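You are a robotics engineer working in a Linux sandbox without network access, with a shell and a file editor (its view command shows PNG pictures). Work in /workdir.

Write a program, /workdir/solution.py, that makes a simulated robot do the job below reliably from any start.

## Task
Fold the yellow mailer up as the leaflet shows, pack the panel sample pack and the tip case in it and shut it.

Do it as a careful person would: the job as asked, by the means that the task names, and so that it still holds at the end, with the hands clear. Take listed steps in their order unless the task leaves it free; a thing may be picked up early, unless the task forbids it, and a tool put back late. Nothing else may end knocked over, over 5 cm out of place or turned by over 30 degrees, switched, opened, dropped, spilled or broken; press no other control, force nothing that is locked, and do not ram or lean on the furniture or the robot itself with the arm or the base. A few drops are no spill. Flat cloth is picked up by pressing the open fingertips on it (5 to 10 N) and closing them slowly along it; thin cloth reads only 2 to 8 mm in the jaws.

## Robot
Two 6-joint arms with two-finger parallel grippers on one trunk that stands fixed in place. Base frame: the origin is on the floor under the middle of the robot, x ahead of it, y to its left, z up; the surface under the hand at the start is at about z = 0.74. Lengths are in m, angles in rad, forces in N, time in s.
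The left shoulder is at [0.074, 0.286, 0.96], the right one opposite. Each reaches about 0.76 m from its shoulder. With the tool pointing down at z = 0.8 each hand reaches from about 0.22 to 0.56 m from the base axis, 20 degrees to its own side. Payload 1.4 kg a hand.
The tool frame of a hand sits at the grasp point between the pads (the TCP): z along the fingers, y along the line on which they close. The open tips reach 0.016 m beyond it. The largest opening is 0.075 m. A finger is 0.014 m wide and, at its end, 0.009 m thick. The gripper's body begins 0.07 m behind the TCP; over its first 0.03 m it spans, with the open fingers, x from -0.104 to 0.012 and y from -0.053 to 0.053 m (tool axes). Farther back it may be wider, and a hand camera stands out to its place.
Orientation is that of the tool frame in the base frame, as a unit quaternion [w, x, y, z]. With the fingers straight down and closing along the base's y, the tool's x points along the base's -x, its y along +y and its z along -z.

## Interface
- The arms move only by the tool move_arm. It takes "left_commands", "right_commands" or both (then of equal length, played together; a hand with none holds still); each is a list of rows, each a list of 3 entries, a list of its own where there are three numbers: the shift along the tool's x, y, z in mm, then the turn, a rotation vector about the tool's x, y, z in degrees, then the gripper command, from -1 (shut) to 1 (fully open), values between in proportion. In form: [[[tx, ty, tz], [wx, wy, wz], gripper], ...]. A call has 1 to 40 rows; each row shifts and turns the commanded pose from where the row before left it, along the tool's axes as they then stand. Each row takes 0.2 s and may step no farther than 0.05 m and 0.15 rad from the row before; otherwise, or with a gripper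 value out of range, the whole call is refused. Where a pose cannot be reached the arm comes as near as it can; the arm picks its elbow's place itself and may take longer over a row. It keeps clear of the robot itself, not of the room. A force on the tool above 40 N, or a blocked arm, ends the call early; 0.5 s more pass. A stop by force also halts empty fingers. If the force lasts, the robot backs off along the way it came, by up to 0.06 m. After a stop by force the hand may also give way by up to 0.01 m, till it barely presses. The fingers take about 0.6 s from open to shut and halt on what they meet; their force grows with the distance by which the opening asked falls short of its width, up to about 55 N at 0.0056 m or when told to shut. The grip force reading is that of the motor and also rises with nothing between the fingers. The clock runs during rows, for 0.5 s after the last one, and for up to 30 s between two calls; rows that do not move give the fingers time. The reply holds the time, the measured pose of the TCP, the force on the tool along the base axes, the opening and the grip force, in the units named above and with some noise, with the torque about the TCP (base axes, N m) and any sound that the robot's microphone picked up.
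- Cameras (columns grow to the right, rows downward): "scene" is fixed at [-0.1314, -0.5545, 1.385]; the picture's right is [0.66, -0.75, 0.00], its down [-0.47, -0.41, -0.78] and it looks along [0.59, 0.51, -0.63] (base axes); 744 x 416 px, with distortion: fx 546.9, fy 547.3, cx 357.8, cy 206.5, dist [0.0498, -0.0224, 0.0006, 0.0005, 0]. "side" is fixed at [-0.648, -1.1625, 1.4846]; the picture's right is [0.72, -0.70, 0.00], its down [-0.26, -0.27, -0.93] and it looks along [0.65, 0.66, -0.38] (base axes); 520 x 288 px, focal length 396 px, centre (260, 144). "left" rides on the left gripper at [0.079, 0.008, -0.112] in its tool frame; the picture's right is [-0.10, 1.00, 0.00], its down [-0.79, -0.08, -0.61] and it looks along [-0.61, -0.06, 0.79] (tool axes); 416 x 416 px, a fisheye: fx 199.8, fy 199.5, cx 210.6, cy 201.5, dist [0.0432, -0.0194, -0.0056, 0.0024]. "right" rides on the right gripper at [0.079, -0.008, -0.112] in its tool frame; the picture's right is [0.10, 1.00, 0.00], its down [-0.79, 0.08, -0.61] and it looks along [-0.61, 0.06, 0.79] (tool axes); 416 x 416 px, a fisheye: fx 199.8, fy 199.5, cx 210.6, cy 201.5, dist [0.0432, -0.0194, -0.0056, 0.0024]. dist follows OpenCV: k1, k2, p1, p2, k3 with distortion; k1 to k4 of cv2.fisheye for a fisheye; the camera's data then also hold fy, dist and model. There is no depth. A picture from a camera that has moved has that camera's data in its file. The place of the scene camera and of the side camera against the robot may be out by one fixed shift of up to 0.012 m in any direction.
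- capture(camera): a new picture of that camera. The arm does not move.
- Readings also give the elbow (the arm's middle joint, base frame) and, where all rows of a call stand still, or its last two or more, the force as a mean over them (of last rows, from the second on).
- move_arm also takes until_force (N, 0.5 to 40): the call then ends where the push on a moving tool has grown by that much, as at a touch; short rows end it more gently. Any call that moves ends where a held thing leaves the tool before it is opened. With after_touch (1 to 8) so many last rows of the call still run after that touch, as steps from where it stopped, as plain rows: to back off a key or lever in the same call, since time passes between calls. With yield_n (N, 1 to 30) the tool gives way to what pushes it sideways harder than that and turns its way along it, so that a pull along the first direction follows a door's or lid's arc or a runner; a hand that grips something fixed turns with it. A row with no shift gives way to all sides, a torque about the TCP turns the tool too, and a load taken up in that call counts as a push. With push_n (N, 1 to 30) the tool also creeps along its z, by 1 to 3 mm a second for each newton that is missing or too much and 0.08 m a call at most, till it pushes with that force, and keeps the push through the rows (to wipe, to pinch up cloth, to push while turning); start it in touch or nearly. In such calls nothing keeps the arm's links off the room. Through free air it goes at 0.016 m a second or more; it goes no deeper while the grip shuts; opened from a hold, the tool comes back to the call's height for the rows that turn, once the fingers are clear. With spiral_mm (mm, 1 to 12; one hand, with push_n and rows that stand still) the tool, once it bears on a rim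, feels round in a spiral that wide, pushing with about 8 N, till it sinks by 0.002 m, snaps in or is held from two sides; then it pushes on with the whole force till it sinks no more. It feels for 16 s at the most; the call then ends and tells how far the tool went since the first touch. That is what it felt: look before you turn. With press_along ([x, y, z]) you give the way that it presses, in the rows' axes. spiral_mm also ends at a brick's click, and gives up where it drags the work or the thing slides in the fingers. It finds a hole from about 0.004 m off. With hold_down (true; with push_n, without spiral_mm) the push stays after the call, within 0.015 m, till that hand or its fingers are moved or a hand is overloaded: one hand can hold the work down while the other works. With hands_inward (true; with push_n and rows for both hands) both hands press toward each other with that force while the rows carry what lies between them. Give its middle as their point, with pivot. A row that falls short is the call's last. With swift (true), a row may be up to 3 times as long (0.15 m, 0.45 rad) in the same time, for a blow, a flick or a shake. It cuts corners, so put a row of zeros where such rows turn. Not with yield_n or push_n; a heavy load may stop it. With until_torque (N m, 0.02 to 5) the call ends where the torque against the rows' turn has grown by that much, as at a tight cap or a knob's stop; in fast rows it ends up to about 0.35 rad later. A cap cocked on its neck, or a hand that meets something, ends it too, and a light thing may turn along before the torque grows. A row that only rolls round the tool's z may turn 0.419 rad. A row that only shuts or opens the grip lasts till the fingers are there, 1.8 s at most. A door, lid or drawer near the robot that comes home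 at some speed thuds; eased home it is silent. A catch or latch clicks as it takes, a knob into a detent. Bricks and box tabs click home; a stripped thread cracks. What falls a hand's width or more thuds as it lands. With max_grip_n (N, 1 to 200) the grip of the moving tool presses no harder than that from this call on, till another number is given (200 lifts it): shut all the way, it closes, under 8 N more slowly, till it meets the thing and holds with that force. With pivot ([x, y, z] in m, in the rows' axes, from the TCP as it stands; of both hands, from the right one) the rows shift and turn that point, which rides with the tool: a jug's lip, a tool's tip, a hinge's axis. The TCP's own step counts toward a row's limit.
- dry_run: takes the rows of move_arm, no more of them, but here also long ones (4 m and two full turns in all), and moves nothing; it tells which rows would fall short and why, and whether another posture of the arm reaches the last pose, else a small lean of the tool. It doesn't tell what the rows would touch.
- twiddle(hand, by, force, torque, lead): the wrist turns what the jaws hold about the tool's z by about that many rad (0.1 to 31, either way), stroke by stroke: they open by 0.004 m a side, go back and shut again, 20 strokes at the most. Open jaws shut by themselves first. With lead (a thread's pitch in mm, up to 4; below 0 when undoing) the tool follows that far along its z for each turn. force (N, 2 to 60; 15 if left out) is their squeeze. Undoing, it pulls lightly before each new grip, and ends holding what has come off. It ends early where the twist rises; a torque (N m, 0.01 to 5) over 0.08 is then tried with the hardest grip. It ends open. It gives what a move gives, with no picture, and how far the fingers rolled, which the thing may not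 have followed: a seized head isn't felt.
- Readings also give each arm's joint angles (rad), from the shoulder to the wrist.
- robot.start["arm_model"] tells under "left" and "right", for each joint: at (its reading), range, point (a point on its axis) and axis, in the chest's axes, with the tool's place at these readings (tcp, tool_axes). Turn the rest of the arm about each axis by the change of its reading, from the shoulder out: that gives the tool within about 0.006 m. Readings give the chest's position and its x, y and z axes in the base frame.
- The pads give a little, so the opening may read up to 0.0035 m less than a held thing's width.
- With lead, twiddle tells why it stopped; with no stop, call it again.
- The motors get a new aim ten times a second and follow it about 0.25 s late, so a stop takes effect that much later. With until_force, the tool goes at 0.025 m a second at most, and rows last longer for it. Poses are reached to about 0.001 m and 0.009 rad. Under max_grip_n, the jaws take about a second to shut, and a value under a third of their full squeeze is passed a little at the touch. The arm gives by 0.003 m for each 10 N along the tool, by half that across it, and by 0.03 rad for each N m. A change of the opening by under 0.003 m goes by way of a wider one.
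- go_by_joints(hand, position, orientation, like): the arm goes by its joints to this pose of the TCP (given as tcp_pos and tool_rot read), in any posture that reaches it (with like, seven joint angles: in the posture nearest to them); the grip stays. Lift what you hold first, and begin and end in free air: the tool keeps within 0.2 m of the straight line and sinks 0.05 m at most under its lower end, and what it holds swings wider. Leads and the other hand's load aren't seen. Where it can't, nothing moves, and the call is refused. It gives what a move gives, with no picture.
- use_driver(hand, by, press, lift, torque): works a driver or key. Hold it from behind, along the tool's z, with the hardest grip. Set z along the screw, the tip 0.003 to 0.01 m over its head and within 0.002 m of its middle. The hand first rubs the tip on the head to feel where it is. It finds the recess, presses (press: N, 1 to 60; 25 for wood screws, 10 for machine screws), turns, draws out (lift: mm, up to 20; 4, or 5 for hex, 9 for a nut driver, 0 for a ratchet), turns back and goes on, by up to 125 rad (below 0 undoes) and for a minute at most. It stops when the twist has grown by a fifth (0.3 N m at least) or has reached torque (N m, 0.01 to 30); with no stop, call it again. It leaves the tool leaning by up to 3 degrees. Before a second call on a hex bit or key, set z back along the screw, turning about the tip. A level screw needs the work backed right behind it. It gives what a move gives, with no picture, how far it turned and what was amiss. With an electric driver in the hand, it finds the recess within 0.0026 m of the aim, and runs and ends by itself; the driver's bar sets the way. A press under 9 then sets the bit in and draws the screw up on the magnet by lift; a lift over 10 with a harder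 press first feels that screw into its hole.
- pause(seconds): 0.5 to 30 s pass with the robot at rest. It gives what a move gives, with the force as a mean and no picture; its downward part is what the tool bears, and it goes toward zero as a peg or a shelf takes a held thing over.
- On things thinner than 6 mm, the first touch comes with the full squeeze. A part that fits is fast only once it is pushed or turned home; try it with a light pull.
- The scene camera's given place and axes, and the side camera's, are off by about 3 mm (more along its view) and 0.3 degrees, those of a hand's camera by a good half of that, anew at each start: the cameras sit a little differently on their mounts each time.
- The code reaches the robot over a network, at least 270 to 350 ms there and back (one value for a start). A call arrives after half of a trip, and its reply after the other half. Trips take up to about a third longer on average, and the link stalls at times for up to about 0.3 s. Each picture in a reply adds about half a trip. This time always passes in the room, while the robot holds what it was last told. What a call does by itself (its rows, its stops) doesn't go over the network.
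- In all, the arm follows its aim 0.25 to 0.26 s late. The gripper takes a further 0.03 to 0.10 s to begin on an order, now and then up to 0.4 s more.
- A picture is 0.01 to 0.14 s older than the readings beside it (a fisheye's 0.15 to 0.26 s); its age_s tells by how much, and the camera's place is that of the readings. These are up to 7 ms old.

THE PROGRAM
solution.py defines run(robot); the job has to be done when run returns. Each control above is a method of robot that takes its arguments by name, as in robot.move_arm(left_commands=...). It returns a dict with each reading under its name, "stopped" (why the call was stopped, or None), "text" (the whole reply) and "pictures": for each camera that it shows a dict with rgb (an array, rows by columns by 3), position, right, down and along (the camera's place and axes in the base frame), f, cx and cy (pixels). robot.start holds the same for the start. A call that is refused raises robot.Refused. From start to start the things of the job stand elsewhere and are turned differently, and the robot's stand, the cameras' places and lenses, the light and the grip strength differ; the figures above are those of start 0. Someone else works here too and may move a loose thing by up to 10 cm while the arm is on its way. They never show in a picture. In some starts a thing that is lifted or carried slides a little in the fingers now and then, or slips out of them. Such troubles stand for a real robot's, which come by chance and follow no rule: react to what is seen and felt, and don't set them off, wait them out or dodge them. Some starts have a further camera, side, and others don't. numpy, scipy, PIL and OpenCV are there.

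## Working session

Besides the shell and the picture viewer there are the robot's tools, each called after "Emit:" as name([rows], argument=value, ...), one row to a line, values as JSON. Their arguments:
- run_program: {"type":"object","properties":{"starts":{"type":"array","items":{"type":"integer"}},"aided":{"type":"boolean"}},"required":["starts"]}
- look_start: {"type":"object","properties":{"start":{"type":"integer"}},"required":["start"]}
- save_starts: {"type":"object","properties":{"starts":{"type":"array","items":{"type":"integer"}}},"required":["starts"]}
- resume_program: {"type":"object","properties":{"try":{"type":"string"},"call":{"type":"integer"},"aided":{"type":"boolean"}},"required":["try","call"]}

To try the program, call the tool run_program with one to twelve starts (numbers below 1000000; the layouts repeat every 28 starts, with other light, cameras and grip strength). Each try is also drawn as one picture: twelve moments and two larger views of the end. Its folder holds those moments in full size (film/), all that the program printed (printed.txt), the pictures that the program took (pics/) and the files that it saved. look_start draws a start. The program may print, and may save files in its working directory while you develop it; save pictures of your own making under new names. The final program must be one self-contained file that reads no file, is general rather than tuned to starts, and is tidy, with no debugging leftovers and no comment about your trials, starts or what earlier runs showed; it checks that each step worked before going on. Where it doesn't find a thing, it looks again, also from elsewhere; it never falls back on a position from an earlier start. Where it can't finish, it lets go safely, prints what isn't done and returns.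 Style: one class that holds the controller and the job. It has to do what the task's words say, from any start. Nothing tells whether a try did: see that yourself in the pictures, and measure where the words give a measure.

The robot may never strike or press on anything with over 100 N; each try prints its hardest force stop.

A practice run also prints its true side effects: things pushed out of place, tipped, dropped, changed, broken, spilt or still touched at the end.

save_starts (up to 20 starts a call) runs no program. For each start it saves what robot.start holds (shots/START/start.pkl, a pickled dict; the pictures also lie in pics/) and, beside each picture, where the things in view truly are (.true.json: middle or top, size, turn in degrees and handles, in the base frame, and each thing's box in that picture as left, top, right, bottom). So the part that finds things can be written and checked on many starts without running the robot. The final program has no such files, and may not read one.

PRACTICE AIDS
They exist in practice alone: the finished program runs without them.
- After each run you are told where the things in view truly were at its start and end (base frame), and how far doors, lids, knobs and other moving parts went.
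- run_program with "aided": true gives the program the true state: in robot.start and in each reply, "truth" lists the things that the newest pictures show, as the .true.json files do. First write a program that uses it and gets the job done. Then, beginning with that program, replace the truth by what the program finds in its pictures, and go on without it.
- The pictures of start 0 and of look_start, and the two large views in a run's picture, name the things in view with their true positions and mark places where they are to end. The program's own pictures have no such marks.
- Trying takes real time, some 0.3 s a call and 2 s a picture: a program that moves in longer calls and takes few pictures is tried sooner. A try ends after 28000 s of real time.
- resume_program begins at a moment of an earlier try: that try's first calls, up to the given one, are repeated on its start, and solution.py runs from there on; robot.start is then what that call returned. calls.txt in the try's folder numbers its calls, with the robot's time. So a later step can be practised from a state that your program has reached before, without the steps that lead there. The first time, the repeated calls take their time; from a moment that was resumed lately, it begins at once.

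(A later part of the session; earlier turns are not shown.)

Emit:
run_program(starts=[57,80,56,81,77,62,67,68,69,70,72,73], aided=true)

```text
start 57: the program ran to its end; ended at 1418 s after 638 calls; force stops 0; side effects: none; picture: runs/097_start57/film.png
truly, at the start (base frame, m): yellow mailer middle [0.287, -0.122, 0.741], turned -132.0 degrees; panel sample pack middle [0.623, -0.005, 0.749], turned -141.0 degrees; yellow mailer inside top [0.29, -0.125, 0.743], turned -132.0 degrees; tip case middle [0.505, -0.025, 0.748], turned 100.0 degrees; yellow mailer right lid wing middle [0.344, -0.307, 0.741], turned to 0.0 degrees (shut 90.0, open 0.0); yellow mailer lid middle [0.41, -0.234, 0.741], turned to -0.0 degrees (shut 90.0, open 0.0); yellow mailer left front ear middle [0.299, 0.013, 0.741], turned to -0.0 degrees (shut 90.0, open 0.0); yellow mailer right back ear middle [0.275, -0.258, 0.741], turned to 0.0 degrees (shut 90.0, open 0.0); yellow mailer back wall middle [0.349, -0.179, 0.741], turned to -0.0 degrees (shut 90.0, open 0.0); yellow mailer tuck flap middle [0.468, -0.286, 0.741], turned to -0.0 degrees (shut 90.0, open 0.0); yellow mailer left inner wall middle [0.41, 0.013, 0.741], turned to 0.0 degrees (shut 90.0, open 0.0); yellow mailer left wall top middle [0.388, -0.011, 0.741], turned to 0.0 degrees (shut 90.0, open 0.0); yellow mailer left outer wall middle [0.366, -0.035, 0.741], turned to -0.0 degrees (shut 90.0, open 0.0); yellow mailer left lid wing middle [0.476, -0.161, 0.741], turned to 0.0 degrees (shut 90.0, open 0.0); yellow mailer right outer wall middle [0.208, -0.21, 0.741], turned to -0.0 degrees (shut 90.0, open 0.0); yellow mailer right wall top middle [0.186, -0.234, 0.741], turned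 to 0.0 degrees (shut 90.0, open 0.0)
truly, at the end (base frame, m): yellow mailer middle [0.416, -0.127, 0.741], turned -84.0 degrees; panel sample pack middle [0.402, -0.134, 0.752], turned -85.0 degrees; yellow mailer inside top [0.42, -0.127, 0.743], turned -84.0 degrees; tip case middle [0.452, -0.129, 0.751], turned -85.0 degrees; driver card middle [0.191, -0.424, 0.76], turned -130.0 degrees; yellow mailer right wall top middle [0.424, -0.212, 0.8], turned to 91.1 degrees (shut 90.0, open 0.0); brake nut middle [0.117, -0.371, 0.747], turned -135.0 degrees; yellow mailer right front ear middle [0.391, -0.215, 0.772], turned to 89.4 degrees (shut 90.0, open 0.0); wire spool middle [0.124, -0.477, 0.757], turned -135.0 degrees; yellow mailer right outer wall middle [0.424, -0.215, 0.771], turned to 89.5 degrees (shut 90.0, open 0.0); yellow mailer right inner wall middle [0.424, -0.208, 0.771], turned to 88.2 degrees (shut 90.0, open 0.0); yellow mailer right lid wing middle [0.427, -0.2, 0.777], turned to 98.4 degrees (shut 90.0, open 0.0); yellow mailer front wall middle [0.359, -0.133, 0.771], turned to 84.7 degrees (shut 90.0, open 0.0); yellow mailer tuck flap middle [0.366, -0.132, 0.77], turned to 84.8 degrees (shut 90.0, open 0.0); yellow mailer lid middle [0.419, -0.127, 0.798], turned to 94.2 degrees (shut 90.0, open 0.0); yellow mailer right back ear middle [0.455, -0.209, 0.77], turned to 89.4 degrees (shut 90.0, open 0.0)
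truly, parts that move: yellow mailer right lid wing turns from 90 (shut) to 0 (open) degrees: 0 at the start, 0 to 0 on the way, 0 at the end; yellow mailer lid turns from 90 (shut) to 0 (open) degrees: -0 at the start, -0 to -0 on the way, -0 at the end; yellow mailer left front ear turns from 90 (shut) to 0 (open) degrees: -0 at the start, -0 to -0 on the way, 0 at the end; yellow mailer right back ear turns from 90 (shut) to 0 (open) degrees: 0 at the start, 0 to 0 on the way, 0 at the end; yellow mailer back wall turns from 90 (shut) to 0 (open) degrees: -0 at the start, -0 to -0 on the way, -0 at the end; yellow mailer tuck flap turns from 90 (shut) to 0 (open) degrees: -0 at the start, -0 to -0 on the way, -0 at the end; yellow mailer left inner wall turns from 90 (shut) to 0 (open) degrees: 0 at the start, 0 to 0 on the way, 0 at the end; yellow mailer left wall top turns from 90 (shut) to 0 (open) degrees: 0 at the start, 0 to 0 on the way, 0 at the end
The mailer is folded, packed and shut.
 fm:1 rfw:3 fb:0 fbw:1 ffw:1 flbe:1 flfe:1 frbe:1 frfe:1 rrw:1 rlw:1 ptc:1 psp:1 frw:1 ftf:1 flw:1 sl:1

start 80: the program ran to its end; ended at 1258 s after 563 calls; force stops 0; side effects: none; picture: runs/097_start80/film.png
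truly, at the start (base frame, m): yellow mailer middle [0.398, -0.156, 0.741], turned -148.0 degrees; panel sample pack middle [0.55, 0.115, 0.749], turned 170.0 degrees; yellow mailer inside top [0.4, -0.159, 0.743], turned -148.0 degrees; tip case middle [0.737, -0.101, 0.748], turned 7.0 degrees; yellow mailer right outer wall middle [0.299, -0.219, 0.741], turned to -0.0 degrees (shut 90.0, open 0.0); yellow mailer right wall top middle [0.271, -0.236, 0.741], turned to 0.0 degrees (shut 90.0, open 0.0); yellow mailer right back ear middle [0.35, -0.283, 0.741], turned to 0.0 degrees (shut 90.0, open 0.0); yellow mailer right inner wall middle [0.243, -0.253, 0.741], turned to 0.0 degrees (shut 90.0, open 0.0); yellow mailer right front ear middle [0.263, -0.144, 0.741], turned to -0.0 degrees (shut 90.0, open 0.0); yellow mailer front wall middle [0.354, -0.085, 0.741], turned to 0.0 degrees (shut 90.0, open 0.0); yellow mailer back wall middle [0.443, -0.226, 0.741], turned to -0.0 degrees (shut 90.0, open 0.0); yellow mailer right lid wing middle [0.404, -0.349, 0.741], turned to 0.0 degrees (shut 90.0, open 0.0); yellow mailer left front ear middle [0.446, -0.028, 0.741], turned to -0.0 degrees (shut 90.0, open 0.0); brake nut middle [0.223, -0.407, 0.747], turned -135.0 degrees; yellow mailer lid middle [0.487, -0.295, 0.741], turned to -0.0 degrees (shut 90.0, open 0.0); driver card middle [0.297, -0.46, 0.76], turned -130.0 degrees
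truly, at the end (base frame, m): yellow mailer middle [0.418, -0.086, 0.741], turned -87.0 degrees; panel sample pack middle [0.406, -0.095, 0.752], turned 94.0 degrees; yellow mailer inside top [0.422, -0.086, 0.743], turned -87.0 degrees; tip case middle [0.451, -0.095, 0.751], turned 91.0 degrees; brake nut middle [0.223, -0.407, 0.747], turned -135.0 degrees; driver card middle [0.297, -0.46, 0.76], turned -130.0 degrees; brake disc middle [0.127, -0.361, 0.744], turned -135.0 degrees; pressure washer middle [0.152, -0.449, 0.744], turned -135.0 degrees; wire spool middle [0.23, -0.513, 0.757], turned -135.0 degrees; feed gear middle [0.071, -0.396, 0.744], turned -135.0 degrees; yellow mailer right wall top middle [0.423, -0.171, 0.801], turned to 90.4 degrees (shut 90.0, open 0.0); yellow mailer right front ear middle [0.389, -0.173, 0.772], turned to 89.4 degrees (shut 90.0, open 0.0); yellow mailer right outer wall middle [0.423, -0.174, 0.771], turned to 89.5 degrees (shut 90.0, open 0.0); yellow mailer right inner wall middle [0.422, -0.167, 0.771], turned to 88.9 degrees (shut 90.0, open 0.0); yellow mailer right lid wing middle [0.426, -0.159, 0.777], turned to 98.9 degrees (shut 90.0, open 0.0); feed gear middle [0.028, -0.438, 0.744], turned -135.0 degrees
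truly, parts that move: yellow mailer right outer wall turns from 90 (shut) to 0 (open) degrees: -0 at the start, -0 to -0 on the way, 0 at the end; yellow mailer right wall top turns from 90 (shut) to 0 (open) degrees: 0 at the start, 0 to 0 on the way, 0 at the end; yellow mailer right back ear turns from 90 (shut) to 0 (open) degrees: 0 at the start, 0 to 0 on the way, 0 at the end; yellow mailer right inner wall turns from 90 (shut) to 0 (open) degrees: 0 at the start, 0 to 0 on the way, 0 at the end; yellow mailer right front ear turns from 90 (shut) to 0 (open) degrees: -0 at the start, -0 to -0 on the way, 0 at the end; yellow mailer front wall turns from 90 (shut) to 0 (open) degrees: 0 at the start, 0 to 0 on the way, 0 at the end; yellow mailer back wall turns from 90 (shut) to 0 (open) degrees: -0 at the start, -0 to -0 on the way, -0 at the end; yellow mailer right lid wing turns from 90 (shut) to 0 (open) degrees: 0 at the start, 0 to 0 on the way, 0 at the end
The mailer is folded, packed and shut.
 fm:1 rfw:3 fb:0 fbw:1 ffw:1 flbe:1 flfe:1 frbe:1 frfe:1 rrw:1 rlw:1 ptc:1 psp:1 frw:1 ftf:1 flw:1 sl:1

start 56: the program ran to its end; ended at 1650 s after 686 calls; force stops 2, the hardest at 40 N; side effects: none; picture: runs/097_start56/film.png
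truly, at the start (base frame, m): yellow mailer middle [0.332, -0.103, 0.741], turned 138.0 degrees; panel sample pack middle [0.489, 0.055, 0.749], turned 30.0 degrees; yellow mailer inside top [0.329, -0.106, 0.743], turned 138.0 degrees; tip case middle [0.597, -0.129, 0.748], turned 121.0 degrees; yellow mailer left back ear middle [0.358, -0.236, 0.741], turned to 0.0 degrees (shut 90.0, open 0.0); yellow mailer left lid wing middle [0.294, -0.292, 0.741], turned to 0.0 degrees (shut 90.0, open 0.0); yellow mailer back wall middle [0.276, -0.165, 0.741], turned to -0.0 degrees (shut 90.0, open 0.0); yellow mailer right front ear middle [0.307, 0.031, 0.741], turned to -0.0 degrees (shut 90.0, open 0.0); yellow mailer lid middle [0.221, -0.226, 0.741], turned to -0.0 degrees (shut 90.0, open 0.0); yellow mailer right inner wall middle [0.196, 0.02, 0.741], turned to -0.0 degrees (shut 90.0, open 0.0); yellow mailer right wall top middle [0.22, -0.002, 0.741], turned to -0.0 degrees (shut 90.0, open 0.0); yellow mailer left outer wall middle [0.42, -0.182, 0.741], turned to -0.0 degrees (shut 90.0, open 0.0); yellow mailer right outer wall middle [0.245, -0.024, 0.741], turned to -0.0 degrees (shut 90.0, open 0.0); yellow mailer left wall top middle [0.444, -0.204, 0.741], turned to 0.0 degrees (shut 90.0, open 0.0); yellow mailer left inner wall middle [0.468, -0.225, 0.741], turned to 0.0 degrees (shut 90.0, open 0.0); yellow mailer tuck flap middle [0.169, -0.284, 0.741], turned to -0.0 degrees (shut 90.0, open 0.0)
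truly, at the end (base frame, m): yellow mailer middle [0.406, -0.147, 0.741], turned -85.0 degrees; panel sample pack middle [0.396, -0.161, 0.752], turned -85.0 degrees; yellow mailer inside top [0.41, -0.147, 0.743], turned -85.0 degrees; tip case middle [0.443, -0.15, 0.751], turned -86.0 degrees; driver card middle [0.191, -0.424, 0.76], turned -130.0 degrees; yellow mailer right wall top middle [0.413, -0.232, 0.801], turned to 90.2 degrees (shut 90.0, open 0.0); yellow mailer right front ear middle [0.38, -0.235, 0.772], turned to 89.4 degrees (shut 90.0, open 0.0); brake nut middle [0.117, -0.371, 0.747], turned -135.0 degrees; yellow mailer right lid wing middle [0.413, -0.224, 0.777], turned to 89.0 degrees (shut 90.0, open 0.0); yellow mailer right outer wall middle [0.413, -0.236, 0.771], turned to 89.5 degrees (shut 90.0, open 0.0); wire spool middle [0.124, -0.477, 0.757], turned -135.0 degrees; yellow mailer right inner wall middle [0.413, -0.228, 0.772], turned to 89.1 degrees (shut 90.0, open 0.0); yellow mailer front wall middle [0.349, -0.152, 0.771], turned to 84.2 degrees (shut 90.0, open 0.0); yellow mailer lid middle [0.406, -0.147, 0.798], turned to 91.7 degrees (shut 90.0, open 0.0); yellow mailer tuck flap middle [0.354, -0.152, 0.77], turned to 87.7 degrees (shut 90.0, open 0.0); yellow mailer right back ear middle [0.443, -0.23, 0.769], turned to 89.5 degrees (shut 90.0, open 0.0)
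truly, parts that move: yellow mailer left back ear turns from 90 (shut) to 0 (open) degrees: 0 at the start, 0 to 0 on the way, 0 at the end; yellow mailer left lid wing turns from 90 (shut) to 0 (open) degrees: 0 at the start, 0 to 0 on the way, 0 at the end; yellow mailer back wall turns from 90 (shut) to 0 (open) degrees: -0 at the start, -0 to -0 on the way, -0 at the end; yellow mailer right front ear turns from 90 (shut) to 0 (open) degrees: -0 at the start, -0 to -0 on the way, -0 at the end; yellow mailer lid turns from 90 (shut) to 0 (open) degrees: -0 at the start, -0 to -0 on the way, -0 at the end; yellow mailer right inner wall turns from 90 (shut) to 0 (open) degrees: -0 at the start, -0 to -0 on the way, -0 at the end; yellow mailer right wall top turns from 90 (shut) to 0 (open) degrees: -0 at the start, -0 to -0 on the way, -0 at the end; yellow mailer left outer wall turns from 90 (shut) to 0 (open) degrees: -0 at the start, -0 to -0 on the way, 0 at the end
While folding the right back ear: the upright front is out of the left hand's reach.
While folding the right back ear: the upright front is out of the left hand's reach.
The mailer is folded, packed and shut.
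 fm:1 rfw:4 fb:0 fbw:1 ffw:1 flbe:1 flfe:1 frbe:3 frfe:1 rrw:1 rlw:1 ptc:1 psp:1 frw:3 ftf:1 flw:1 sl:1

start 81: the program ran to its end; ended at 1321 s after 579 calls; force stops 0; side effects: none; picture: runs/097_start81/film.png
truly, at the start (base frame, m): yellow mailer middle [0.391, -0.099, 0.741], turned -131.0 degrees; panel sample pack middle [0.621, 0.09, 0.749], turned 174.0 degrees; yellow mailer inside top [0.394, -0.102, 0.743], turned -131.0 degrees; tip case middle [0.669, 0.011, 0.748], turned -128.0 degrees; yellow mailer right outer wall middle [0.313, -0.188, 0.741], turned to -0.0 degrees (shut 90.0, open 0.0); yellow mailer right wall top middle [0.291, -0.213, 0.741], turned to 0.0 degrees (shut 90.0, open 0.0); yellow mailer right back ear middle [0.381, -0.235, 0.741], turned to 0.0 degrees (shut 90.0, open 0.0); yellow mailer right inner wall middle [0.27, -0.237, 0.741], turned to 0.0 degrees (shut 90.0, open 0.0); yellow mailer right front ear middle [0.258, -0.127, 0.741], turned to -0.0 degrees (shut 90.0, open 0.0); yellow mailer back wall middle [0.454, -0.155, 0.741], turned to -0.0 degrees (shut 90.0, open 0.0); yellow mailer right lid wing middle [0.451, -0.283, 0.741], turned to 0.0 degrees (shut 90.0, open 0.0); yellow mailer front wall middle [0.329, -0.045, 0.741], turned to 0.0 degrees (shut 90.0, open 0.0); yellow mailer lid middle [0.515, -0.209, 0.741], turned to -0.0 degrees (shut 90.0, open 0.0); yellow mailer left front ear middle [0.401, 0.036, 0.741], turned to -0.0 degrees (shut 90.0, open 0.0); brake nut middle [0.187, -0.371, 0.747], turned -135.0 degrees; driver card middle [0.262, -0.424, 0.76], turned -130.0 degrees
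truly, at the end (base frame, m): yellow mailer middle [0.413, -0.073, 0.741], turned -79.0 degrees; panel sample pack middle [0.403, -0.078, 0.752], turned 102.0 degrees; yellow mailer inside top [0.417, -0.072, 0.743], turned -79.0 degrees; tip case middle [0.451, -0.077, 0.751], turned -81.0 degrees; brake nut middle [0.187, -0.371, 0.747], turned -135.0 degrees; driver card middle [0.262, -0.424, 0.76], turned -130.0 degrees; wire spool middle [0.194, -0.477, 0.757], turned -135.0 degrees; pressure washer middle [0.117, -0.414, 0.744], turned -135.0 degrees; brake disc middle [0.092, -0.325, 0.744], turned -135.0 degrees; yellow mailer right wall top middle [0.429, -0.156, 0.801], turned to 87.8 degrees (shut 90.0, open 0.0); feed gear middle [0.035, -0.361, 0.744], turned -135.0 degrees; yellow mailer right front ear middle [0.398, -0.162, 0.771], turned to 89.4 degrees (shut 90.0, open 0.0); yellow mailer right outer wall middle [0.43, -0.16, 0.771], turned to 89.5 degrees (shut 90.0, open 0.0); yellow mailer right inner wall middle [0.429, -0.153, 0.772], turned to 91.5 degrees (shut 90.0, open 0.0); yellow mailer right lid wing middle [0.433, -0.144, 0.777], turned to 99.1 degrees (shut 90.0, open 0.0); yellow mailer front wall middle [0.358, -0.083, 0.771], turned to 85.9 degrees (shut 90.0, open 0.0)
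truly, parts that move: yellow mailer right outer wall turns from 90 (shut) to 0 (open) degrees: -0 at the start, -0 to -0 on the way, 0 at the end; yellow mailer right wall top turns from 90 (shut) to 0 (open) degrees: 0 at the start, 0 to 0 on the way, 0 at the end; yellow mailer right back ear turns from 90 (shut) to 0 (open) degrees: 0 at the start, 0 to 0 on the way, -0 at the end; yellow mailer right inner wall turns from 90 (shut) to 0 (open) degrees: 0 at the start, 0 to 0 on the way, 0 at the end; yellow mailer right front ear turns from 90 (shut) to 0 (open) degrees: -0 at the start, -0 to -0 on the way, 0 at the end; yellow mailer back wall turns from 90 (shut) to 0 (open) degrees: -0 at the start, -0 to -0 on the way, -0 at the end; yellow mailer right lid wing turns from 90 (shut) to 0 (open) degrees: 0 at the start, 0 to 0 on the way, 0 at the end; yellow mailer front wall turns from 90 (shut) to 0 (open) degrees: 0 at the start, 0 to 0 on the way, 0 at the end
The mailer is folded, packed and shut.
 fm:1 rfw:3 fb:0 fbw:1 ffw:1 flbe:1 flfe:1 frbe:1 frfe:1 rrw:1 rlw:1 ptc:1 psp:1 frw:1 ftf:1 flw:1 sl:1

start 77: the program ran to its end; ended at 1593 s after 742 calls; force stops 1, the hardest at 51 N; side effects: none; picture: runs/097_start77/film.png
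truly, at the start (base frame, m): yellow mailer middle [0.238, -0.217, 0.741], turned 114.0 degrees; panel sample pack middle [0.477, -0.065, 0.749], turned -57.0 degrees; yellow mailer inside top [0.234, -0.219, 0.743], turned 114.0 degrees; tip case middle [0.329, -0.004, 0.748], turned -165.0 degrees; yellow mailer right front ear middle [0.269, -0.085, 0.741], turned to -0.0 degrees (shut 90.0, open 0.0); yellow mailer left wall top middle [0.3, -0.355, 0.741], turned to 0.0 degrees (shut 90.0, open 0.0); yellow mailer left outer wall middle [0.286, -0.325, 0.741], turned to -0.0 degrees (shut 90.0, open 0.0); yellow mailer left inner wall middle [0.313, -0.385, 0.741], turned to 0.0 degrees (shut 90.0, open 0.0); yellow mailer right inner wall middle [0.164, -0.05, 0.741], turned to -0.0 degrees (shut 90.0, open 0.0); yellow mailer right wall top middle [0.177, -0.08, 0.741], turned to -0.0 degrees (shut 90.0, open 0.0); yellow mailer left front ear middle [0.357, -0.283, 0.741], turned to -0.0 degrees (shut 90.0, open 0.0); yellow mailer right outer wall middle [0.19, -0.11, 0.741], turned to -0.0 degrees (shut 90.0, open 0.0); yellow mailer left back ear middle [0.207, -0.35, 0.741], turned to 0.0 degrees (shut 90.0, open 0.0); yellow mailer front wall middle [0.314, -0.184, 0.741], turned to 0.0 degrees (shut 90.0, open 0.0); yellow mailer back wall middle [0.162, -0.252, 0.741], turned to -0.0 degrees (shut 90.0, open 0.0); leaflet middle [0.542, -0.466, 0.873], turned -140.0 degrees
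truly, at the end (base frame, m): yellow mailer middle [0.42, -0.228, 0.741], turned -94.0 degrees; panel sample pack middle [0.406, -0.232, 0.752], turned 85.0 degrees; yellow mailer inside top [0.424, -0.228, 0.743], turned -94.0 degrees; tip case middle [0.455, -0.232, 0.751], turned 89.0 degrees; yellow mailer right wall top middle [0.414, -0.313, 0.801], turned to 90.1 degrees (shut 90.0, open 0.0); yellow mailer right front ear middle [0.382, -0.311, 0.771], turned to 89.4 degrees (shut 90.0, open 0.0); yellow mailer front wall middle [0.364, -0.224, 0.771], turned to 85.5 degrees (shut 90.0, open 0.0); yellow mailer right lid wing middle [0.42, -0.302, 0.777], turned to 97.4 degrees (shut 90.0, open 0.0); yellow mailer right outer wall middle [0.414, -0.316, 0.771], turned to 89.5 degrees (shut 90.0, open 0.0); yellow mailer right inner wall middle [0.414, -0.309, 0.772], turned to 89.2 degrees (shut 90.0, open 0.0); yellow mailer lid middle [0.424, -0.228, 0.798], turned to 95.2 degrees (shut 90.0, open 0.0); yellow mailer tuck flap middle [0.37, -0.225, 0.77], turned to 83.8 degrees (shut 90.0, open 0.0); driver card middle [0.12, -0.495, 0.76], turned -130.0 degrees; yellow mailer left wall top middle [0.425, -0.143, 0.8], turned to 90.8 degrees (shut 90.0, open 0.0); brake nut middle [0.046, -0.442, 0.747], turned -135.0 degrees; yellow mailer left front ear middle [0.393, -0.141, 0.771], turned to 89.4 degrees (shut 90.0, open 0.0)
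truly, parts that move: yellow mailer right front ear turns from 90 (shut) to 0 (open) degrees: -0 at the start, -0 to -0 on the way, -0 at the end; yellow mailer left wall top turns from 90 (shut) to 0 (open) degrees: 0 at the start, 0 to 0 on the way, 0 at the end; yellow mailer left outer wall turns from 90 (shut) to 0 (open) degrees: -0 at the start, -0 to 0.2 on the way, 0.2 at the end; yellow mailer left inner wall turns from 90 (shut) to 0 (open) degrees: 0 at the start, 0 to 0 on the way, 0 at the end; yellow mailer right inner wall turns from 90 (shut) to 0 (open) degrees: -0 at the start, -0 to -0 on the way, -0 at the end; yellow mailer right wall top turns from 90 (shut) to 0 (open) degrees: -0 at the start, -0 to -0 on the way, -0 at the end; yellow mailer left front ear turns from 90 (shut) to 0 (open) degrees: -0 at the start, -0 to -0 on the way, 0 at the end; yellow mailer right outer wall turns from 90 (shut) to 0 (open) degrees: -0 at the start, -0 to -0 on the way, 0 at the end
While folding the left back ear: the sample pack is not in the right hand.
While folding the left back ear: stopped in row 5 (right hand): the held thing left the to
The mailer is folded, packed and shut.
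 fm:1 rfw:5 fb:0 fbw:1 ffw:1 flbe:3 flfe:1 frbe:1 frfe:1 rrw:1 rlw:1 ptc:1 psp:1 frw:1 ftf:1 flw:1 sl:1

start 62: the program ran to its end; ended at 1288 s after 583 calls; force stops 0; side effects: none; picture: runs/097_start62/film.png
truly, at the start (base frame, m): yellow mailer middle [0.323, -0.022, 0.741], turned -117.0 degrees; panel sample pack middle [0.322, 0.189, 0.749], turned 59.0 degrees; yellow mailer inside top [0.327, -0.024, 0.743], turned -117.0 degrees; tip case middle [0.482, 0.252, 0.748], turned -38.0 degrees; yellow mailer front wall middle [0.249, 0.016, 0.741], turned to 0.0 degrees (shut 90.0, open 0.0); yellow mailer right front ear middle [0.2, -0.081, 0.741], turned to -0.0 degrees (shut 90.0, open 0.0); yellow mailer right outer wall middle [0.269, -0.127, 0.741], turned to -0.0 degrees (shut 90.0, open 0.0); yellow mailer left inner wall middle [0.407, 0.141, 0.741], turned to 0.0 degrees (shut 90.0, open 0.0); yellow mailer right wall top middle [0.254, -0.156, 0.741], turned to 0.0 degrees (shut 90.0, open 0.0); yellow mailer left wall top middle [0.392, 0.112, 0.741], turned to 0.0 degrees (shut 90.0, open 0.0); yellow mailer back wall middle [0.397, -0.06, 0.741], turned to -0.0 degrees (shut 90.0, open 0.0); yellow mailer left front ear middle [0.3, 0.112, 0.741], turned to -0.0 degrees (shut 90.0, open 0.0); yellow mailer right back ear middle [0.346, -0.156, 0.741], turned to 0.0 degrees (shut 90.0, open 0.0); yellow mailer right inner wall middle [0.239, -0.185, 0.741], turned to 0.0 degrees (shut 90.0, open 0.0); yellow mailer left outer wall middle [0.377, 0.083, 0.741], turned to -0.0 degrees (shut 90.0, open 0.0); yellow mailer left back ear middle [0.446, 0.037, 0.741], turned to 0.0 degrees (shut 90.0, open 0.0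)
truly, at the end (base frame, m): yellow mailer middle [0.416, -0.074, 0.741], turned -85.0 degrees; panel sample pack middle [0.404, -0.083, 0.752], turned 95.0 degrees; yellow mailer inside top [0.42, -0.074, 0.743], turned -85.0 degrees; tip case middle [0.449, -0.073, 0.751], turned -87.0 degrees; feed gear middle [0.23, -0.38, 0.744], turned -90.0 degrees; brake disc middle [0.245, -0.315, 0.744], turned -90.0 degrees; pressure washer middle [0.325, -0.36, 0.744], turned -90.0 degrees; feed gear middle [0.23, -0.44, 0.744], turned -90.0 degrees; brake nut middle [0.345, -0.28, 0.747], turned -90.0 degrees; feed roller middle [0.23, -0.5, 0.745], turned -90.0 degrees; wire spool middle [0.425, -0.35, 0.757], turned -90.0 degrees; yellow mailer right wall top middle [0.423, -0.159, 0.801], turned to 90.1 degrees (shut 90.0, open 0.0); driver card middle [0.435, -0.265, 0.76], turned -85.0 degrees; yellow mailer right front ear middle [0.391, -0.162, 0.772], turned to 89.4 degrees (shut 90.0, open 0.0); feed roller middle [0.23, -0.56, 0.745], turned -90.0 degrees; yellow mailer right outer wall middle [0.424, -0.162, 0.771], turned to 89.5 degrees (shut 90.0, open 0.0)
truly, parts that move: yellow mailer front wall turns from 90 (shut) to 0 (open) degrees: 0 at the start, 0 to 0 on the way, 0 at the end; yellow mailer right front ear turns from 90 (shut) to 0 (open) degrees: -0 at the start, -0 to -0 on the way, 0 at the end; yellow mailer right outer wall turns from 90 (shut) to 0 (open) degrees: -0 at the start, -0 to -0 on the way, 0 at the end; yellow mailer left inner wall turns from 90 (shut) to 0 (open) degrees: 0 at the start, 0 to 0 on the way, 0 at the end; yellow mailer right wall top turns from 90 (shut) to 0 (open) degrees: 0 at the start, 0 to 0 on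 the way, 0 at the end; yellow mailer left wall top turns from 90 (shut) to 0 (open) degrees: 0 at the start, 0 to 0 on the way, 0 at the end; yellow mailer back wall turns from 90 (shut) to 0 (open) degrees: -0 at the start, -0 to -0 on the way, -0 at the end; yellow mailer left front ear turns from 90 (shut) to 0 (open) degrees: -0 at the start, -0 to -0 on the way, 0 at the end
The mailer is folded, packed and shut.
 fm:1 rfw:3 fb:0 fbw:1 ffw:1 flbe:1 flfe:1 frbe:1 frfe:1 rrw:1 rlw:1 ptc:1 psp:1 frw:1 ftf:1 flw:1 sl:1

start 67: the program ran to its end; ended at 1491 s after 613 calls; force stops 0; side effects: none; picture: runs/097_start67/film.png
truly, at the start (base frame, m): yellow mailer middle [0.376, -0.081, 0.741], turned -175.0 degrees; panel sample pack middle [0.507, 0.083, 0.749], turned -157.0 degrees; yellow mailer inside top [0.376, -0.085, 0.743], turned -175.0 degrees; tip case middle [0.684, -0.05, 0.748], turned -174.0 degrees; yellow mailer front wall middle [0.369, 0.002, 0.741], turned to 0.0 degrees (shut 90.0, open 0.0); yellow mailer right front ear middle [0.261, -0.008, 0.741], turned to -0.0 degrees (shut 90.0, open 0.0); yellow mailer right back ear middle [0.274, -0.171, 0.741], turned to 0.0 degrees (shut 90.0, open 0.0); yellow mailer right outer wall middle [0.258, -0.09, 0.741], turned to -0.0 degrees (shut 90.0, open 0.0); yellow mailer back wall middle [0.382, -0.164, 0.741], turned to -0.0 degrees (shut 90.0, open 0.0); yellow mailer right wall top middle [0.225, -0.093, 0.741], turned to 0.0 degrees (shut 90.0, open 0.0); yellow mailer right lid wing middle [0.29, -0.254, 0.741], turned to 0.0 degrees (shut 90.0, open 0.0); yellow mailer left front ear middle [0.477, 0.009, 0.741], turned to -0.0 degrees (shut 90.0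, open 0.0); yellow mailer right inner wall middle [0.193, -0.095, 0.741], turned to 0.0 degrees (shut 90.0, open 0.0); yellow mailer lid middle [0.389, -0.246, 0.741], turned to -0.0 degrees (shut 90.0, open 0.0); yellow mailer tuck flap middle [0.395, -0.324, 0.741], turned to -0.0 degrees (shut 90.0, open 0.0); yellow mailer left outer wall middle [0.493, -0.072, 0.741], turned to -0.0 degrees (shut 90.0, open 0.0)
truly, at the end (base frame, m): yellow mailer middle [0.382, -0.081, 0.741], turned -84.0 degrees; panel sample pack middle [0.368, -0.088, 0.752], turned 95.0 degrees; yellow mailer inside top [0.386, -0.08, 0.743], turned -84.0 degrees; tip case middle [0.417, -0.087, 0.751], turned -84.0 degrees; brake nut middle [0.152, -0.407, 0.747], turned -135.0 degrees; driver card middle [0.226, -0.46, 0.76], turned -130.0 degrees; wire spool middle [0.159, -0.513, 0.757], turned -135.0 degrees; brake disc middle [0.057, -0.361, 0.744], turned -135.0 degrees; yellow mailer right wall top middle [0.391, -0.166, 0.801], turned to 88.6 degrees (shut 90.0, open 0.0); pressure washer middle [0.081, -0.449, 0.744], turned -135.0 degrees; yellow mailer right front ear middle [0.361, -0.169, 0.769], turned to 89.5 degrees (shut 90.0, open 0.0); yellow mailer right outer wall middle [0.391, -0.169, 0.771], turned to 89.5 degrees (shut 90.0, open 0.0); yellow mailer right inner wall middle [0.391, -0.162, 0.772], turned to 90.7 degrees (shut 90.0, open 0.0); yellow mailer right lid wing middle [0.392, -0.154, 0.777], turned to 98.8 degrees (shut 90.0, open 0.0); yellow mailer right back ear middle [0.421, -0.162, 0.77], turned to 89.5 degrees (shut 90.0, open 0.0); yellow mailer front wall middle [0.329, -0.086, 0.771], turned to 90.3 degrees (shut 90.0, open 0.0)
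truly, parts that move: yellow mailer front wall turns from 90 (shut) to 0 (open) degrees: 0 at the start, 0 to 0.2 on the way, 0.2 at the end; yellow mailer right front ear turns from 90 (shut) to 0 (open) degrees: -0 at the start, -0 to -0 on the way, -0 at the end; yellow mailer right back ear turns from 90 (shut) to 0 (open) degrees: 0 at the start, 0 to 0 on the way, 0 at the end; yellow mailer right outer wall turns from 90 (shut) to 0 (open) degrees: -0 at the start, -0 to -0 on the way, -0 at the end; yellow mailer back wall turns from 90 (shut) to 0 (open) degrees: -0 at the start, -0 to -0 on the way, -0 at the end; yellow mailer right wall top turns from 90 (shut) to 0 (open) degrees: 0 at the start, 0 to 0 on the way, 0 at the end; yellow mailer right lid wing turns from 90 (shut) to 0 (open) degrees: 0 at the start, 0 to 0 on the way, 0 at the end; yellow mailer left front ear turns from 90 (shut) to 0 (open) degrees: -0 at the start, -0 to -0 on the way, 0 at the end
While folding the right back ear: the mailer does not look as it should.
While folding the right back ear: the mailer does not look as it should.
While packing the sample pack: the sample pack has moved.
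The mailer is folded, packed and shut.
 fm:1 rfw:2 fb:0 fbw:1 ffw:1 flbe:1 flfe:1 frbe:3 frfe:1 rrw:1 rlw:1 ptc:1 psp:2 frw:1 ftf:1 flw:1 sl:1

start 68: the program ran to its end; ended at 1828 s after 761 calls; force stops 3, the hardest at 40 N; side effects: none; picture: runs/097_start68/film.png
truly, at the start (base frame, m): yellow mailer middle [0.345, -0.197, 0.741], turned 159.0 degrees; panel sample pack middle [0.386, 0.01, 0.749], turned -131.0 degrees; yellow mailer inside top [0.344, -0.2, 0.743], turned 159.0 degrees; tip case middle [0.537, 0.001, 0.748], turned 105.0 degrees; yellow mailer right front ear middle [0.274, -0.081, 0.741], turned to -0.0 degrees (shut 90.0, open 0.0); yellow mailer back wall middle [0.315, -0.275, 0.741], turned to 0.0 degrees (shut 90.0, open 0.0); yellow mailer lid middle [0.285, -0.351, 0.741], turned to -0.0 degrees (shut 90.0, open 0.0); yellow mailer right back ear middle [0.214, -0.234, 0.741], turned to 0.0 degrees (shut 90.0, open 0.0); yellow mailer front wall middle [0.376, -0.119, 0.741], turned to 0.0 degrees (shut 90.0, open 0.0); yellow mailer right wall top middle [0.205, -0.142, 0.741], turned to 0.0 degrees (shut 90.0, open 0.0); yellow mailer right outer wall middle [0.235, -0.154, 0.741], turned to 0.0 degrees (shut 90.0, open 0.0); yellow mailer right inner wall middle [0.175, -0.13, 0.741], turned to 0.0 degrees (shut 90.0, open 0.0); yellow mailer right lid wing middle [0.193, -0.315, 0.741], turned to 0.0 degrees (shut 90.0, open 0.0); yellow mailer left back ear middle [0.417, -0.313, 0.741], turned to 0.0 degrees (shut 90.0, open 0.0); yellow mailer left lid wing middle [0.377, -0.387, 0.741], turned to 0.0 degrees (shut 90.0, open 0.0); yellow mailer tuck flap middle [0.257, -0.424, 0.741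], turned to -0.0 degrees (shut 90.0, open 0.0)
truly, at the end (base frame, m): yellow mailer middle [0.406, -0.156, 0.741], turned -87.0 degrees; panel sample pack middle [0.395, -0.16, 0.752], turned -86.0 degrees; yellow mailer inside top [0.41, -0.156, 0.743], turned -87.0 degrees; tip case middle [0.445, -0.159, 0.751], turned -87.0 degrees; yellow mailer right wall top middle [0.411, -0.241, 0.801], turned to 90.4 degrees (shut 90.0, open 0.0); yellow mailer right front ear middle [0.379, -0.243, 0.771], turned to 89.4 degrees (shut 90.0, open 0.0); driver card middle [0.156, -0.46, 0.76], turned -130.0 degrees; yellow mailer right outer wall middle [0.411, -0.245, 0.771], turned to 89.5 degrees (shut 90.0, open 0.0); yellow mailer right inner wall middle [0.411, -0.238, 0.771], turned to 88.9 degrees (shut 90.0, open 0.0); yellow mailer right lid wing middle [0.415, -0.23, 0.777], turned to 98.9 degrees (shut 90.0, open 0.0); brake nut middle [0.081, -0.407, 0.747], turned -135.0 degrees; yellow mailer front wall middle [0.35, -0.159, 0.771], turned to 85.7 degrees (shut 90.0, open 0.0); yellow mailer tuck flap middle [0.357, -0.159, 0.77], turned to 83.4 degrees (shut 90.0, open 0.0); yellow mailer lid middle [0.411, -0.156, 0.798], turned to 95.5 degrees (shut 90.0, open 0.0); yellow mailer right back ear middle [0.443, -0.24, 0.771], turned to 89.4 degrees (shut 90.0, open 0.0); wire spool middle [0.088, -0.513, 0.757], turned -135.0 degrees
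truly, parts that move: yellow mailer right front ear turns from 90 (shut) to 0 (open) degrees: -0 at the start, -0 to -0 on the way, -0 at the end; yellow mailer back wall turns from 90 (shut) to 0 (open) degrees: 0 at the start, 0 to 0 on the way, 0 at the end; yellow mailer lid turns from 90 (shut) to 0 (open) degrees: -0 at the start, -0 to -0 on the way, -0 at the end; yellow mailer right back ear turns from 90 (shut) to 0 (open) degrees: 0 at the start, 0 to 0 on the way, 0 at the end; yellow mailer front wall turns from 90 (shut) to 0 (open) degrees: 0 at the start, 0 to 0.1 on the way, 0.1 at the end; yellow mailer right wall top turns from 90 (shut) to 0 (open) degrees: 0 at the start, 0 to 0 on the way, 0 at the end; yellow mailer right outer wall turns from 90 (shut) to 0 (open) degrees: 0 at the start, 0 to 0 on the way, 0 at the end; yellow mailer right inner wall turns from 90 (shut) to 0 (open) degrees: 0 at the start, 0 to 0 on the way, 0 at the end
While folding the back wall: stopped in row 3 (right hand): the held thing left the tool.
While folding the back wall: the right hand missed the front.
While folding the back wall: stopped in row 6 (right hand): the arm was blocked (arm near 
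While folding the back wall: stopped in row 6 (right hand): the arm was blocked (arm near 
While folding the front wall: stopped in row 3 (right hand): the force on the tool passed 
The mailer is folded, packed and shut.
 fm:1 rfw:8 fb:0 fbw:5 ffw:2 flbe:1 flfe:1 frbe:1 frfe:1 rrw:1 rlw:1 ptc:1 psp:1 frw:1 ftf:1 flw:1 sl:1

start 69: the program ran to its end; ended at 1364 s after 614 calls; force stops 0; side effects: none; picture: runs/097_start69/film.png
truly, at the start (base frame, m): yellow mailer middle [0.309, -0.202, 0.741], turned -170.0 degrees; panel sample pack middle [0.581, -0.087, 0.749], turned -70.0 degrees; yellow mailer inside top [0.31, -0.206, 0.743], turned -170.0 degrees; tip case middle [0.615, 0.028, 0.748], turned 167.0 degrees; yellow mailer back wall middle [0.324, -0.284, 0.741], turned to -0.0 degrees (shut 90.0, open 0.0); yellow mailer left back ear middle [0.431, -0.264, 0.741], turned to 0.0 degrees (shut 90.0, open 0.0); yellow mailer lid middle [0.339, -0.365, 0.741], turned to -0.0 degrees (shut 90.0, open 0.0); yellow mailer left lid wing middle [0.436, -0.348, 0.741], turned to 0.0 degrees (shut 90.0, open 0.0); yellow mailer left outer wall middle [0.425, -0.181, 0.741], turned to -0.0 degrees (shut 90.0, open 0.0); yellow mailer left wall top middle [0.458, -0.175, 0.741], turned to 0.0 degrees (shut 90.0, open 0.0); yellow mailer front wall middle [0.294, -0.12, 0.741], turned to 0.0 degrees (shut 90.0, open 0.0); yellow mailer right back ear middle [0.217, -0.302, 0.741], turned to 0.0 degrees (shut 90.0, open 0.0); yellow mailer tuck flap middle [0.353, -0.442, 0.741], turned to -0.0 degrees (shut 90.0, open 0.0); yellow mailer right lid wing middle [0.242, -0.383, 0.741], turned to 0.0 degrees (shut 90.0, open 0.0);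 yellow mailer left inner wall middle [0.489, -0.169, 0.741], turned to 0.0 degrees (shut 90.0, open 0.0); yellow mailer left front ear middle [0.402, -0.102, 0.741], turned to -0.0 degrees (shut 90.0, open 0.0)
truly, at the end (base frame, m): yellow mailer middle [0.404, -0.135, 0.741], turned -79.0 degrees; panel sample pack middle [0.389, -0.142, 0.752], turned -78.0 degrees; yellow mailer inside top [0.408, -0.134, 0.743], turned -79.0 degrees; tip case middle [0.44, -0.134, 0.751], turned 104.0 degrees; driver card middle [0.226, -0.46, 0.76], turned -130.0 degrees; brake nut middle [0.152, -0.407, 0.747], turned -135.0 degrees; yellow mailer right wall top middle [0.421, -0.219, 0.801], turned to 88.5 degrees (shut 90.0, open 0.0); wire spool middle [0.159, -0.513, 0.757], turned -135.0 degrees; yellow mailer right front ear middle [0.388, -0.225, 0.772], turned to 89.6 degrees (shut 90.0, open 0.0); brake disc middle [0.057, -0.361, 0.744], turned -135.0 degrees; pressure washer middle [0.081, -0.449, 0.744], turned -135.0 degrees; yellow mailer right outer wall middle [0.421, -0.222, 0.771], turned to 89.5 degrees (shut 90.0, open 0.0); yellow mailer right lid wing middle [0.421, -0.207, 0.777], turned to 98.5 degrees (shut 90.0, open 0.0); yellow mailer right inner wall middle [0.42, -0.215, 0.772], turned to 90.8 degrees (shut 90.0, open 0.0); yellow mailer front wall middle [0.348, -0.146, 0.771], turned to 84.2 degrees (shut 90.0, open 0.0); yellow mailer tuck flap middle [0.354, -0.145, 0.77], turned to 86.6 degrees (shut 90.0, open 0.0)
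truly, parts that move: yellow mailer back wall turns from 90 (shut) to 0 (open) degrees: -0 at the start, -0 to -0 on the way, -0 at the end; yellow mailer left back ear turns from 90 (shut) to 0 (open) degrees: 0 at the start, 0 to 0 on the way, 0 at the end; yellow mailer lid turns from 90 (shut) to 0 (open) degrees: -0 at the start, -0 to -0 on the way, -0 at the end; yellow mailer left lid wing turns from 90 (shut) to 0 (open) degrees: 0 at the start, 0 to 0 on the way, 0 at the end; yellow mailer left outer wall turns from 90 (shut) to 0 (open) degrees: -0 at the start, -0 to 0.2 on the way, 0.2 at the end; yellow mailer left wall top turns from 90 (shut) to 0 (open) degrees: 0 at the start, 0 to 0 on the way, 0 at the end; yellow mailer front wall turns from 90 (shut) to 0 (open) degrees: 0 at the start, 0 to 0 on the way, 0 at the end; yellow mailer right back ear turns from 90 (shut) to 0 (open) degrees: 0 at the start, 0 to 0 on the way, 0 at the end
While folding the back wall: the right arm fell short.
The mailer is folded, packed and shut.
 fm:1 rfw:3 fb:0 fbw:1 ffw:1 flbe:1 flfe:1 frbe:1 frfe:1 rrw:1 rlw:1 ptc:1 psp:1 frw:1 ftf:1 flw:1 sl:1

start 70: the program ran to its end; ended at 1555 s after 664 calls; force stops 0; side effects: none; picture: runs/097_start70/film.png
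truly, at the start (base frame, m): yellow mailer middle [0.309, -0.195, 0.741], turned -138.0 degrees; panel sample pack middle [0.531, -0.033, 0.749], turned -98.0 degrees; yellow mailer inside top [0.311, -0.198, 0.743], turned -138.0 degrees; tip case middle [0.659, -0.073, 0.748], turned 156.0 degrees; yellow mailer left front ear middle [0.334, -0.061, 0.741], turned to -0.0 degrees (shut 90.0, open 0.0); yellow mailer front wall middle [0.253, -0.133, 0.741], turned to 0.0 degrees (shut 90.0, open 0.0); yellow mailer left outer wall middle [0.396, -0.116, 0.741], turned to -0.0 degrees (shut 90.0, open 0.0); yellow mailer back wall middle [0.365, -0.257, 0.741], turned to -0.0 degrees (shut 90.0, open 0.0); yellow mailer left wall top middle [0.421, -0.094, 0.741], turned to 0.0 degrees (shut 90.0, open 0.0); yellow mailer right back ear middle [0.283, -0.329, 0.741], turned to 0.0 degrees (shut 90.0, open 0.0); yellow mailer left inner wall middle [0.445, -0.072, 0.741], turned to 0.0 degrees (shut 90.0, open 0.0); yellow mailer right outer wall middle [0.221, -0.274, 0.741], turned to -0.0 degrees (shut 90.0, open 0.0); yellow mailer right wall top middle [0.197, -0.296, 0.741], turned to 0.0 degrees (shut 90.0, open 0.0); yellow mailer lid middle [0.42, -0.318, 0.741], turned to -0.0 degrees (shut 90.0, open 0.0); yellow mailer right lid wing middle [0.347, -0.384, 0.741], turned to 0.0 degrees (shut 90.0, open 0.0); yellow mailer right front ear middle [0.173, -0.207, 0.741], turned to -0.0 degrees (shut 90.0, open 0.0)
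truly, at the end (base frame, m): yellow mailer middle [0.422, -0.159, 0.741], turned -88.0 degrees; panel sample pack middle [0.404, -0.171, 0.752], turned 92.0 degrees; yellow mailer inside top [0.426, -0.159, 0.743], turned -88.0 degrees; tip case middle [0.457, -0.166, 0.751], turned 93.0 degrees; driver card middle [0.226, -0.46, 0.76], turned -130.0 degrees; brake nut middle [0.152, -0.407, 0.747], turned -135.0 degrees; yellow mailer right wall top middle [0.425, -0.244, 0.801], turned to 88.9 degrees (shut 90.0, open 0.0); yellow mailer right front ear middle [0.394, -0.245, 0.77], turned to 89.5 degrees (shut 90.0, open 0.0); wire spool middle [0.159, -0.513, 0.757], turned -135.0 degrees; yellow mailer right outer wall middle [0.425, -0.247, 0.771], turned to 89.5 degrees (shut 90.0, open 0.0); yellow mailer right lid wing middle [0.428, -0.232, 0.777], turned to 99.1 degrees (shut 90.0, open 0.0); yellow mailer right inner wall middle [0.425, -0.24, 0.772], turned to 90.4 degrees (shut 90.0, open 0.0); yellow mailer front wall middle [0.367, -0.161, 0.771], turned to 89.4 degrees (shut 90.0, open 0.0); brake disc middle [0.057, -0.361, 0.744], turned -135.0 degrees; yellow mailer tuck flap middle [0.372, -0.161, 0.77], turned to 85.2 degrees (shut 90.0, open 0.0); pressure washer middle [0.081, -0.449, 0.744], turned -135.0 degrees
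truly, parts that move: yellow mailer left front ear turns from 90 (shut) to 0 (open) degrees: -0 at the start, -0 to -0 on the way, 0 at the end; yellow mailer front wall turns from 90 (shut) to 0 (open) degrees: 0 at the start, 0 to 0 on the way, 0 at the end; yellow mailer left outer wall turns from 90 (shut) to 0 (open) degrees: -0 at the start, -0 to -0 on the way, 0 at the end; yellow mailer back wall turns from 90 (shut) to 0 (open) degrees: -0 at the start, -0 to -0 on the way, -0 at the end; yellow mailer left wall top turns from 90 (shut) to 0 (open) degrees: 0 at the start, 0 to 0 on the way, 0 at the end; yellow mailer right back ear turns from 90 (shut) to 0 (open) degrees: 0 at the start, 0 to 0 on the way, 0 at the end; yellow mailer left inner wall turns from 90 (shut) to 0 (open) degrees: 0 at the start, 0 to 0 on the way, 0 at the end; yellow mailer right outer wall turns from 90 (shut) to 0 (open) degrees: -0 at the start, -0 to -0 on the way, 0 at the end
While folding the back wall: the left arm fell short.
The mailer is folded, packed and shut.
 fm:1 rfw:3 fb:0 fbw:2 ffw:1 flbe:1 flfe:1 frbe:1 frfe:1 rrw:1 rlw:1 ptc:1 psp:1 frw:1 ftf:1 flw:1 sl:1

start 72: the program ran to its end; ended at 1648 s after 741 calls; force stops 0; side effects: none; picture: runs/097_start72/film.png
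truly, at the start (base frame, m): yellow mailer middle [0.308, -0.127, 0.741], turned -136.0 degrees; panel sample pack middle [0.489, 0.072, 0.749], turned -80.0 degrees; yellow mailer inside top [0.311, -0.13, 0.743], turned -136.0 degrees; tip case middle [0.524, -0.039, 0.748], turned -121.0 degrees; yellow mailer back wall middle [0.366, -0.187, 0.741], turned to -0.0 degrees (shut 90.0, open 0.0); yellow mailer right back ear middle [0.287, -0.262, 0.741], turned to 0.0 degrees (shut 90.0, open 0.0); yellow mailer left front ear middle [0.33, 0.007, 0.741], turned to -0.0 degrees (shut 90.0, open 0.0); yellow mailer lid middle [0.423, -0.247, 0.741], turned to -0.0 degrees (shut 90.0, open 0.0); yellow mailer right lid wing middle [0.352, -0.315, 0.741], turned to 0.0 degrees (shut 90.0, open 0.0); yellow mailer right outer wall middle [0.223, -0.209, 0.741], turned to -0.0 degrees (shut 90.0, open 0.0); yellow mailer left back ear middle [0.443, -0.111, 0.741], turned to 0.0 degrees (shut 90.0, open 0.0); yellow mailer right wall top middle [0.199, -0.231, 0.741], turned to 0.0 degrees (shut 90.0, open 0.0); yellow mailer left lid wing middle [0.494, -0.179, 0.741], turned to 0.0 degrees (shut 90.0, open 0.0); yellow mailer left wall top middle [0.417, -0.023, 0.741], turned to 0.0 degrees (shut 90.0, open 0.0); yellow mailer left inner wall middle [0.44, 0.0, 0.741], turned to 0.0 degrees (shut 90.0, open 0.0); yellow mailer front wall middle [0.251, -0.067, 0.741], turned to 0.0 degrees (shut 90.0, open 0.0)
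truly, at the end (base frame, m): yellow mailer middle [0.396, -0.218, 0.741], turned -90.0 degrees; panel sample pack middle [0.384, -0.225, 0.752], turned -91.0 degrees; tip case middle [0.433, -0.224, 0.751], turned 89.0 degrees; yellow mailer right wall top middle [0.396, -0.304, 0.801], turned to 83.7 degrees (shut 90.0, open 0.0); yellow mailer right front ear middle [0.365, -0.303, 0.77], turned to 89.5 degrees (shut 90.0, open 0.0); yellow mailer right lid wing middle [0.4, -0.292, 0.777], turned to 99.0 degrees (shut 90.0, open 0.0); yellow mailer front wall middle [0.341, -0.218, 0.771], turned to 87.9 degrees (shut 90.0, open 0.0); yellow mailer right inner wall middle [0.396, -0.3, 0.772], turned to 96.4 degrees (shut 90.0, open 0.0); yellow mailer right outer wall middle [0.396, -0.307, 0.771], turned to 89.6 degrees (shut 90.0, open 0.0); yellow mailer lid middle [0.4, -0.218, 0.798], turned to 94.6 degrees (shut 90.0, open 0.0); driver card middle [0.155, -0.46, 0.76], turned -129.0 degrees; yellow mailer tuck flap middle [0.346, -0.218, 0.77], turned to 84.6 degrees (shut 90.0, open 0.0); brake nut middle [0.081, -0.407, 0.747], turned -135.0 degrees; yellow mailer right back ear middle [0.427, -0.303, 0.77], turned to 89.5 degrees (shut 90.0, open 0.0); yellow mailer left wall top middle [0.396, -0.133, 0.801], turned to 90.0 degrees (shut 90.0, open 0.0); wire spool middle [0.088, -0.513, 0.757], turned -135.0 degrees
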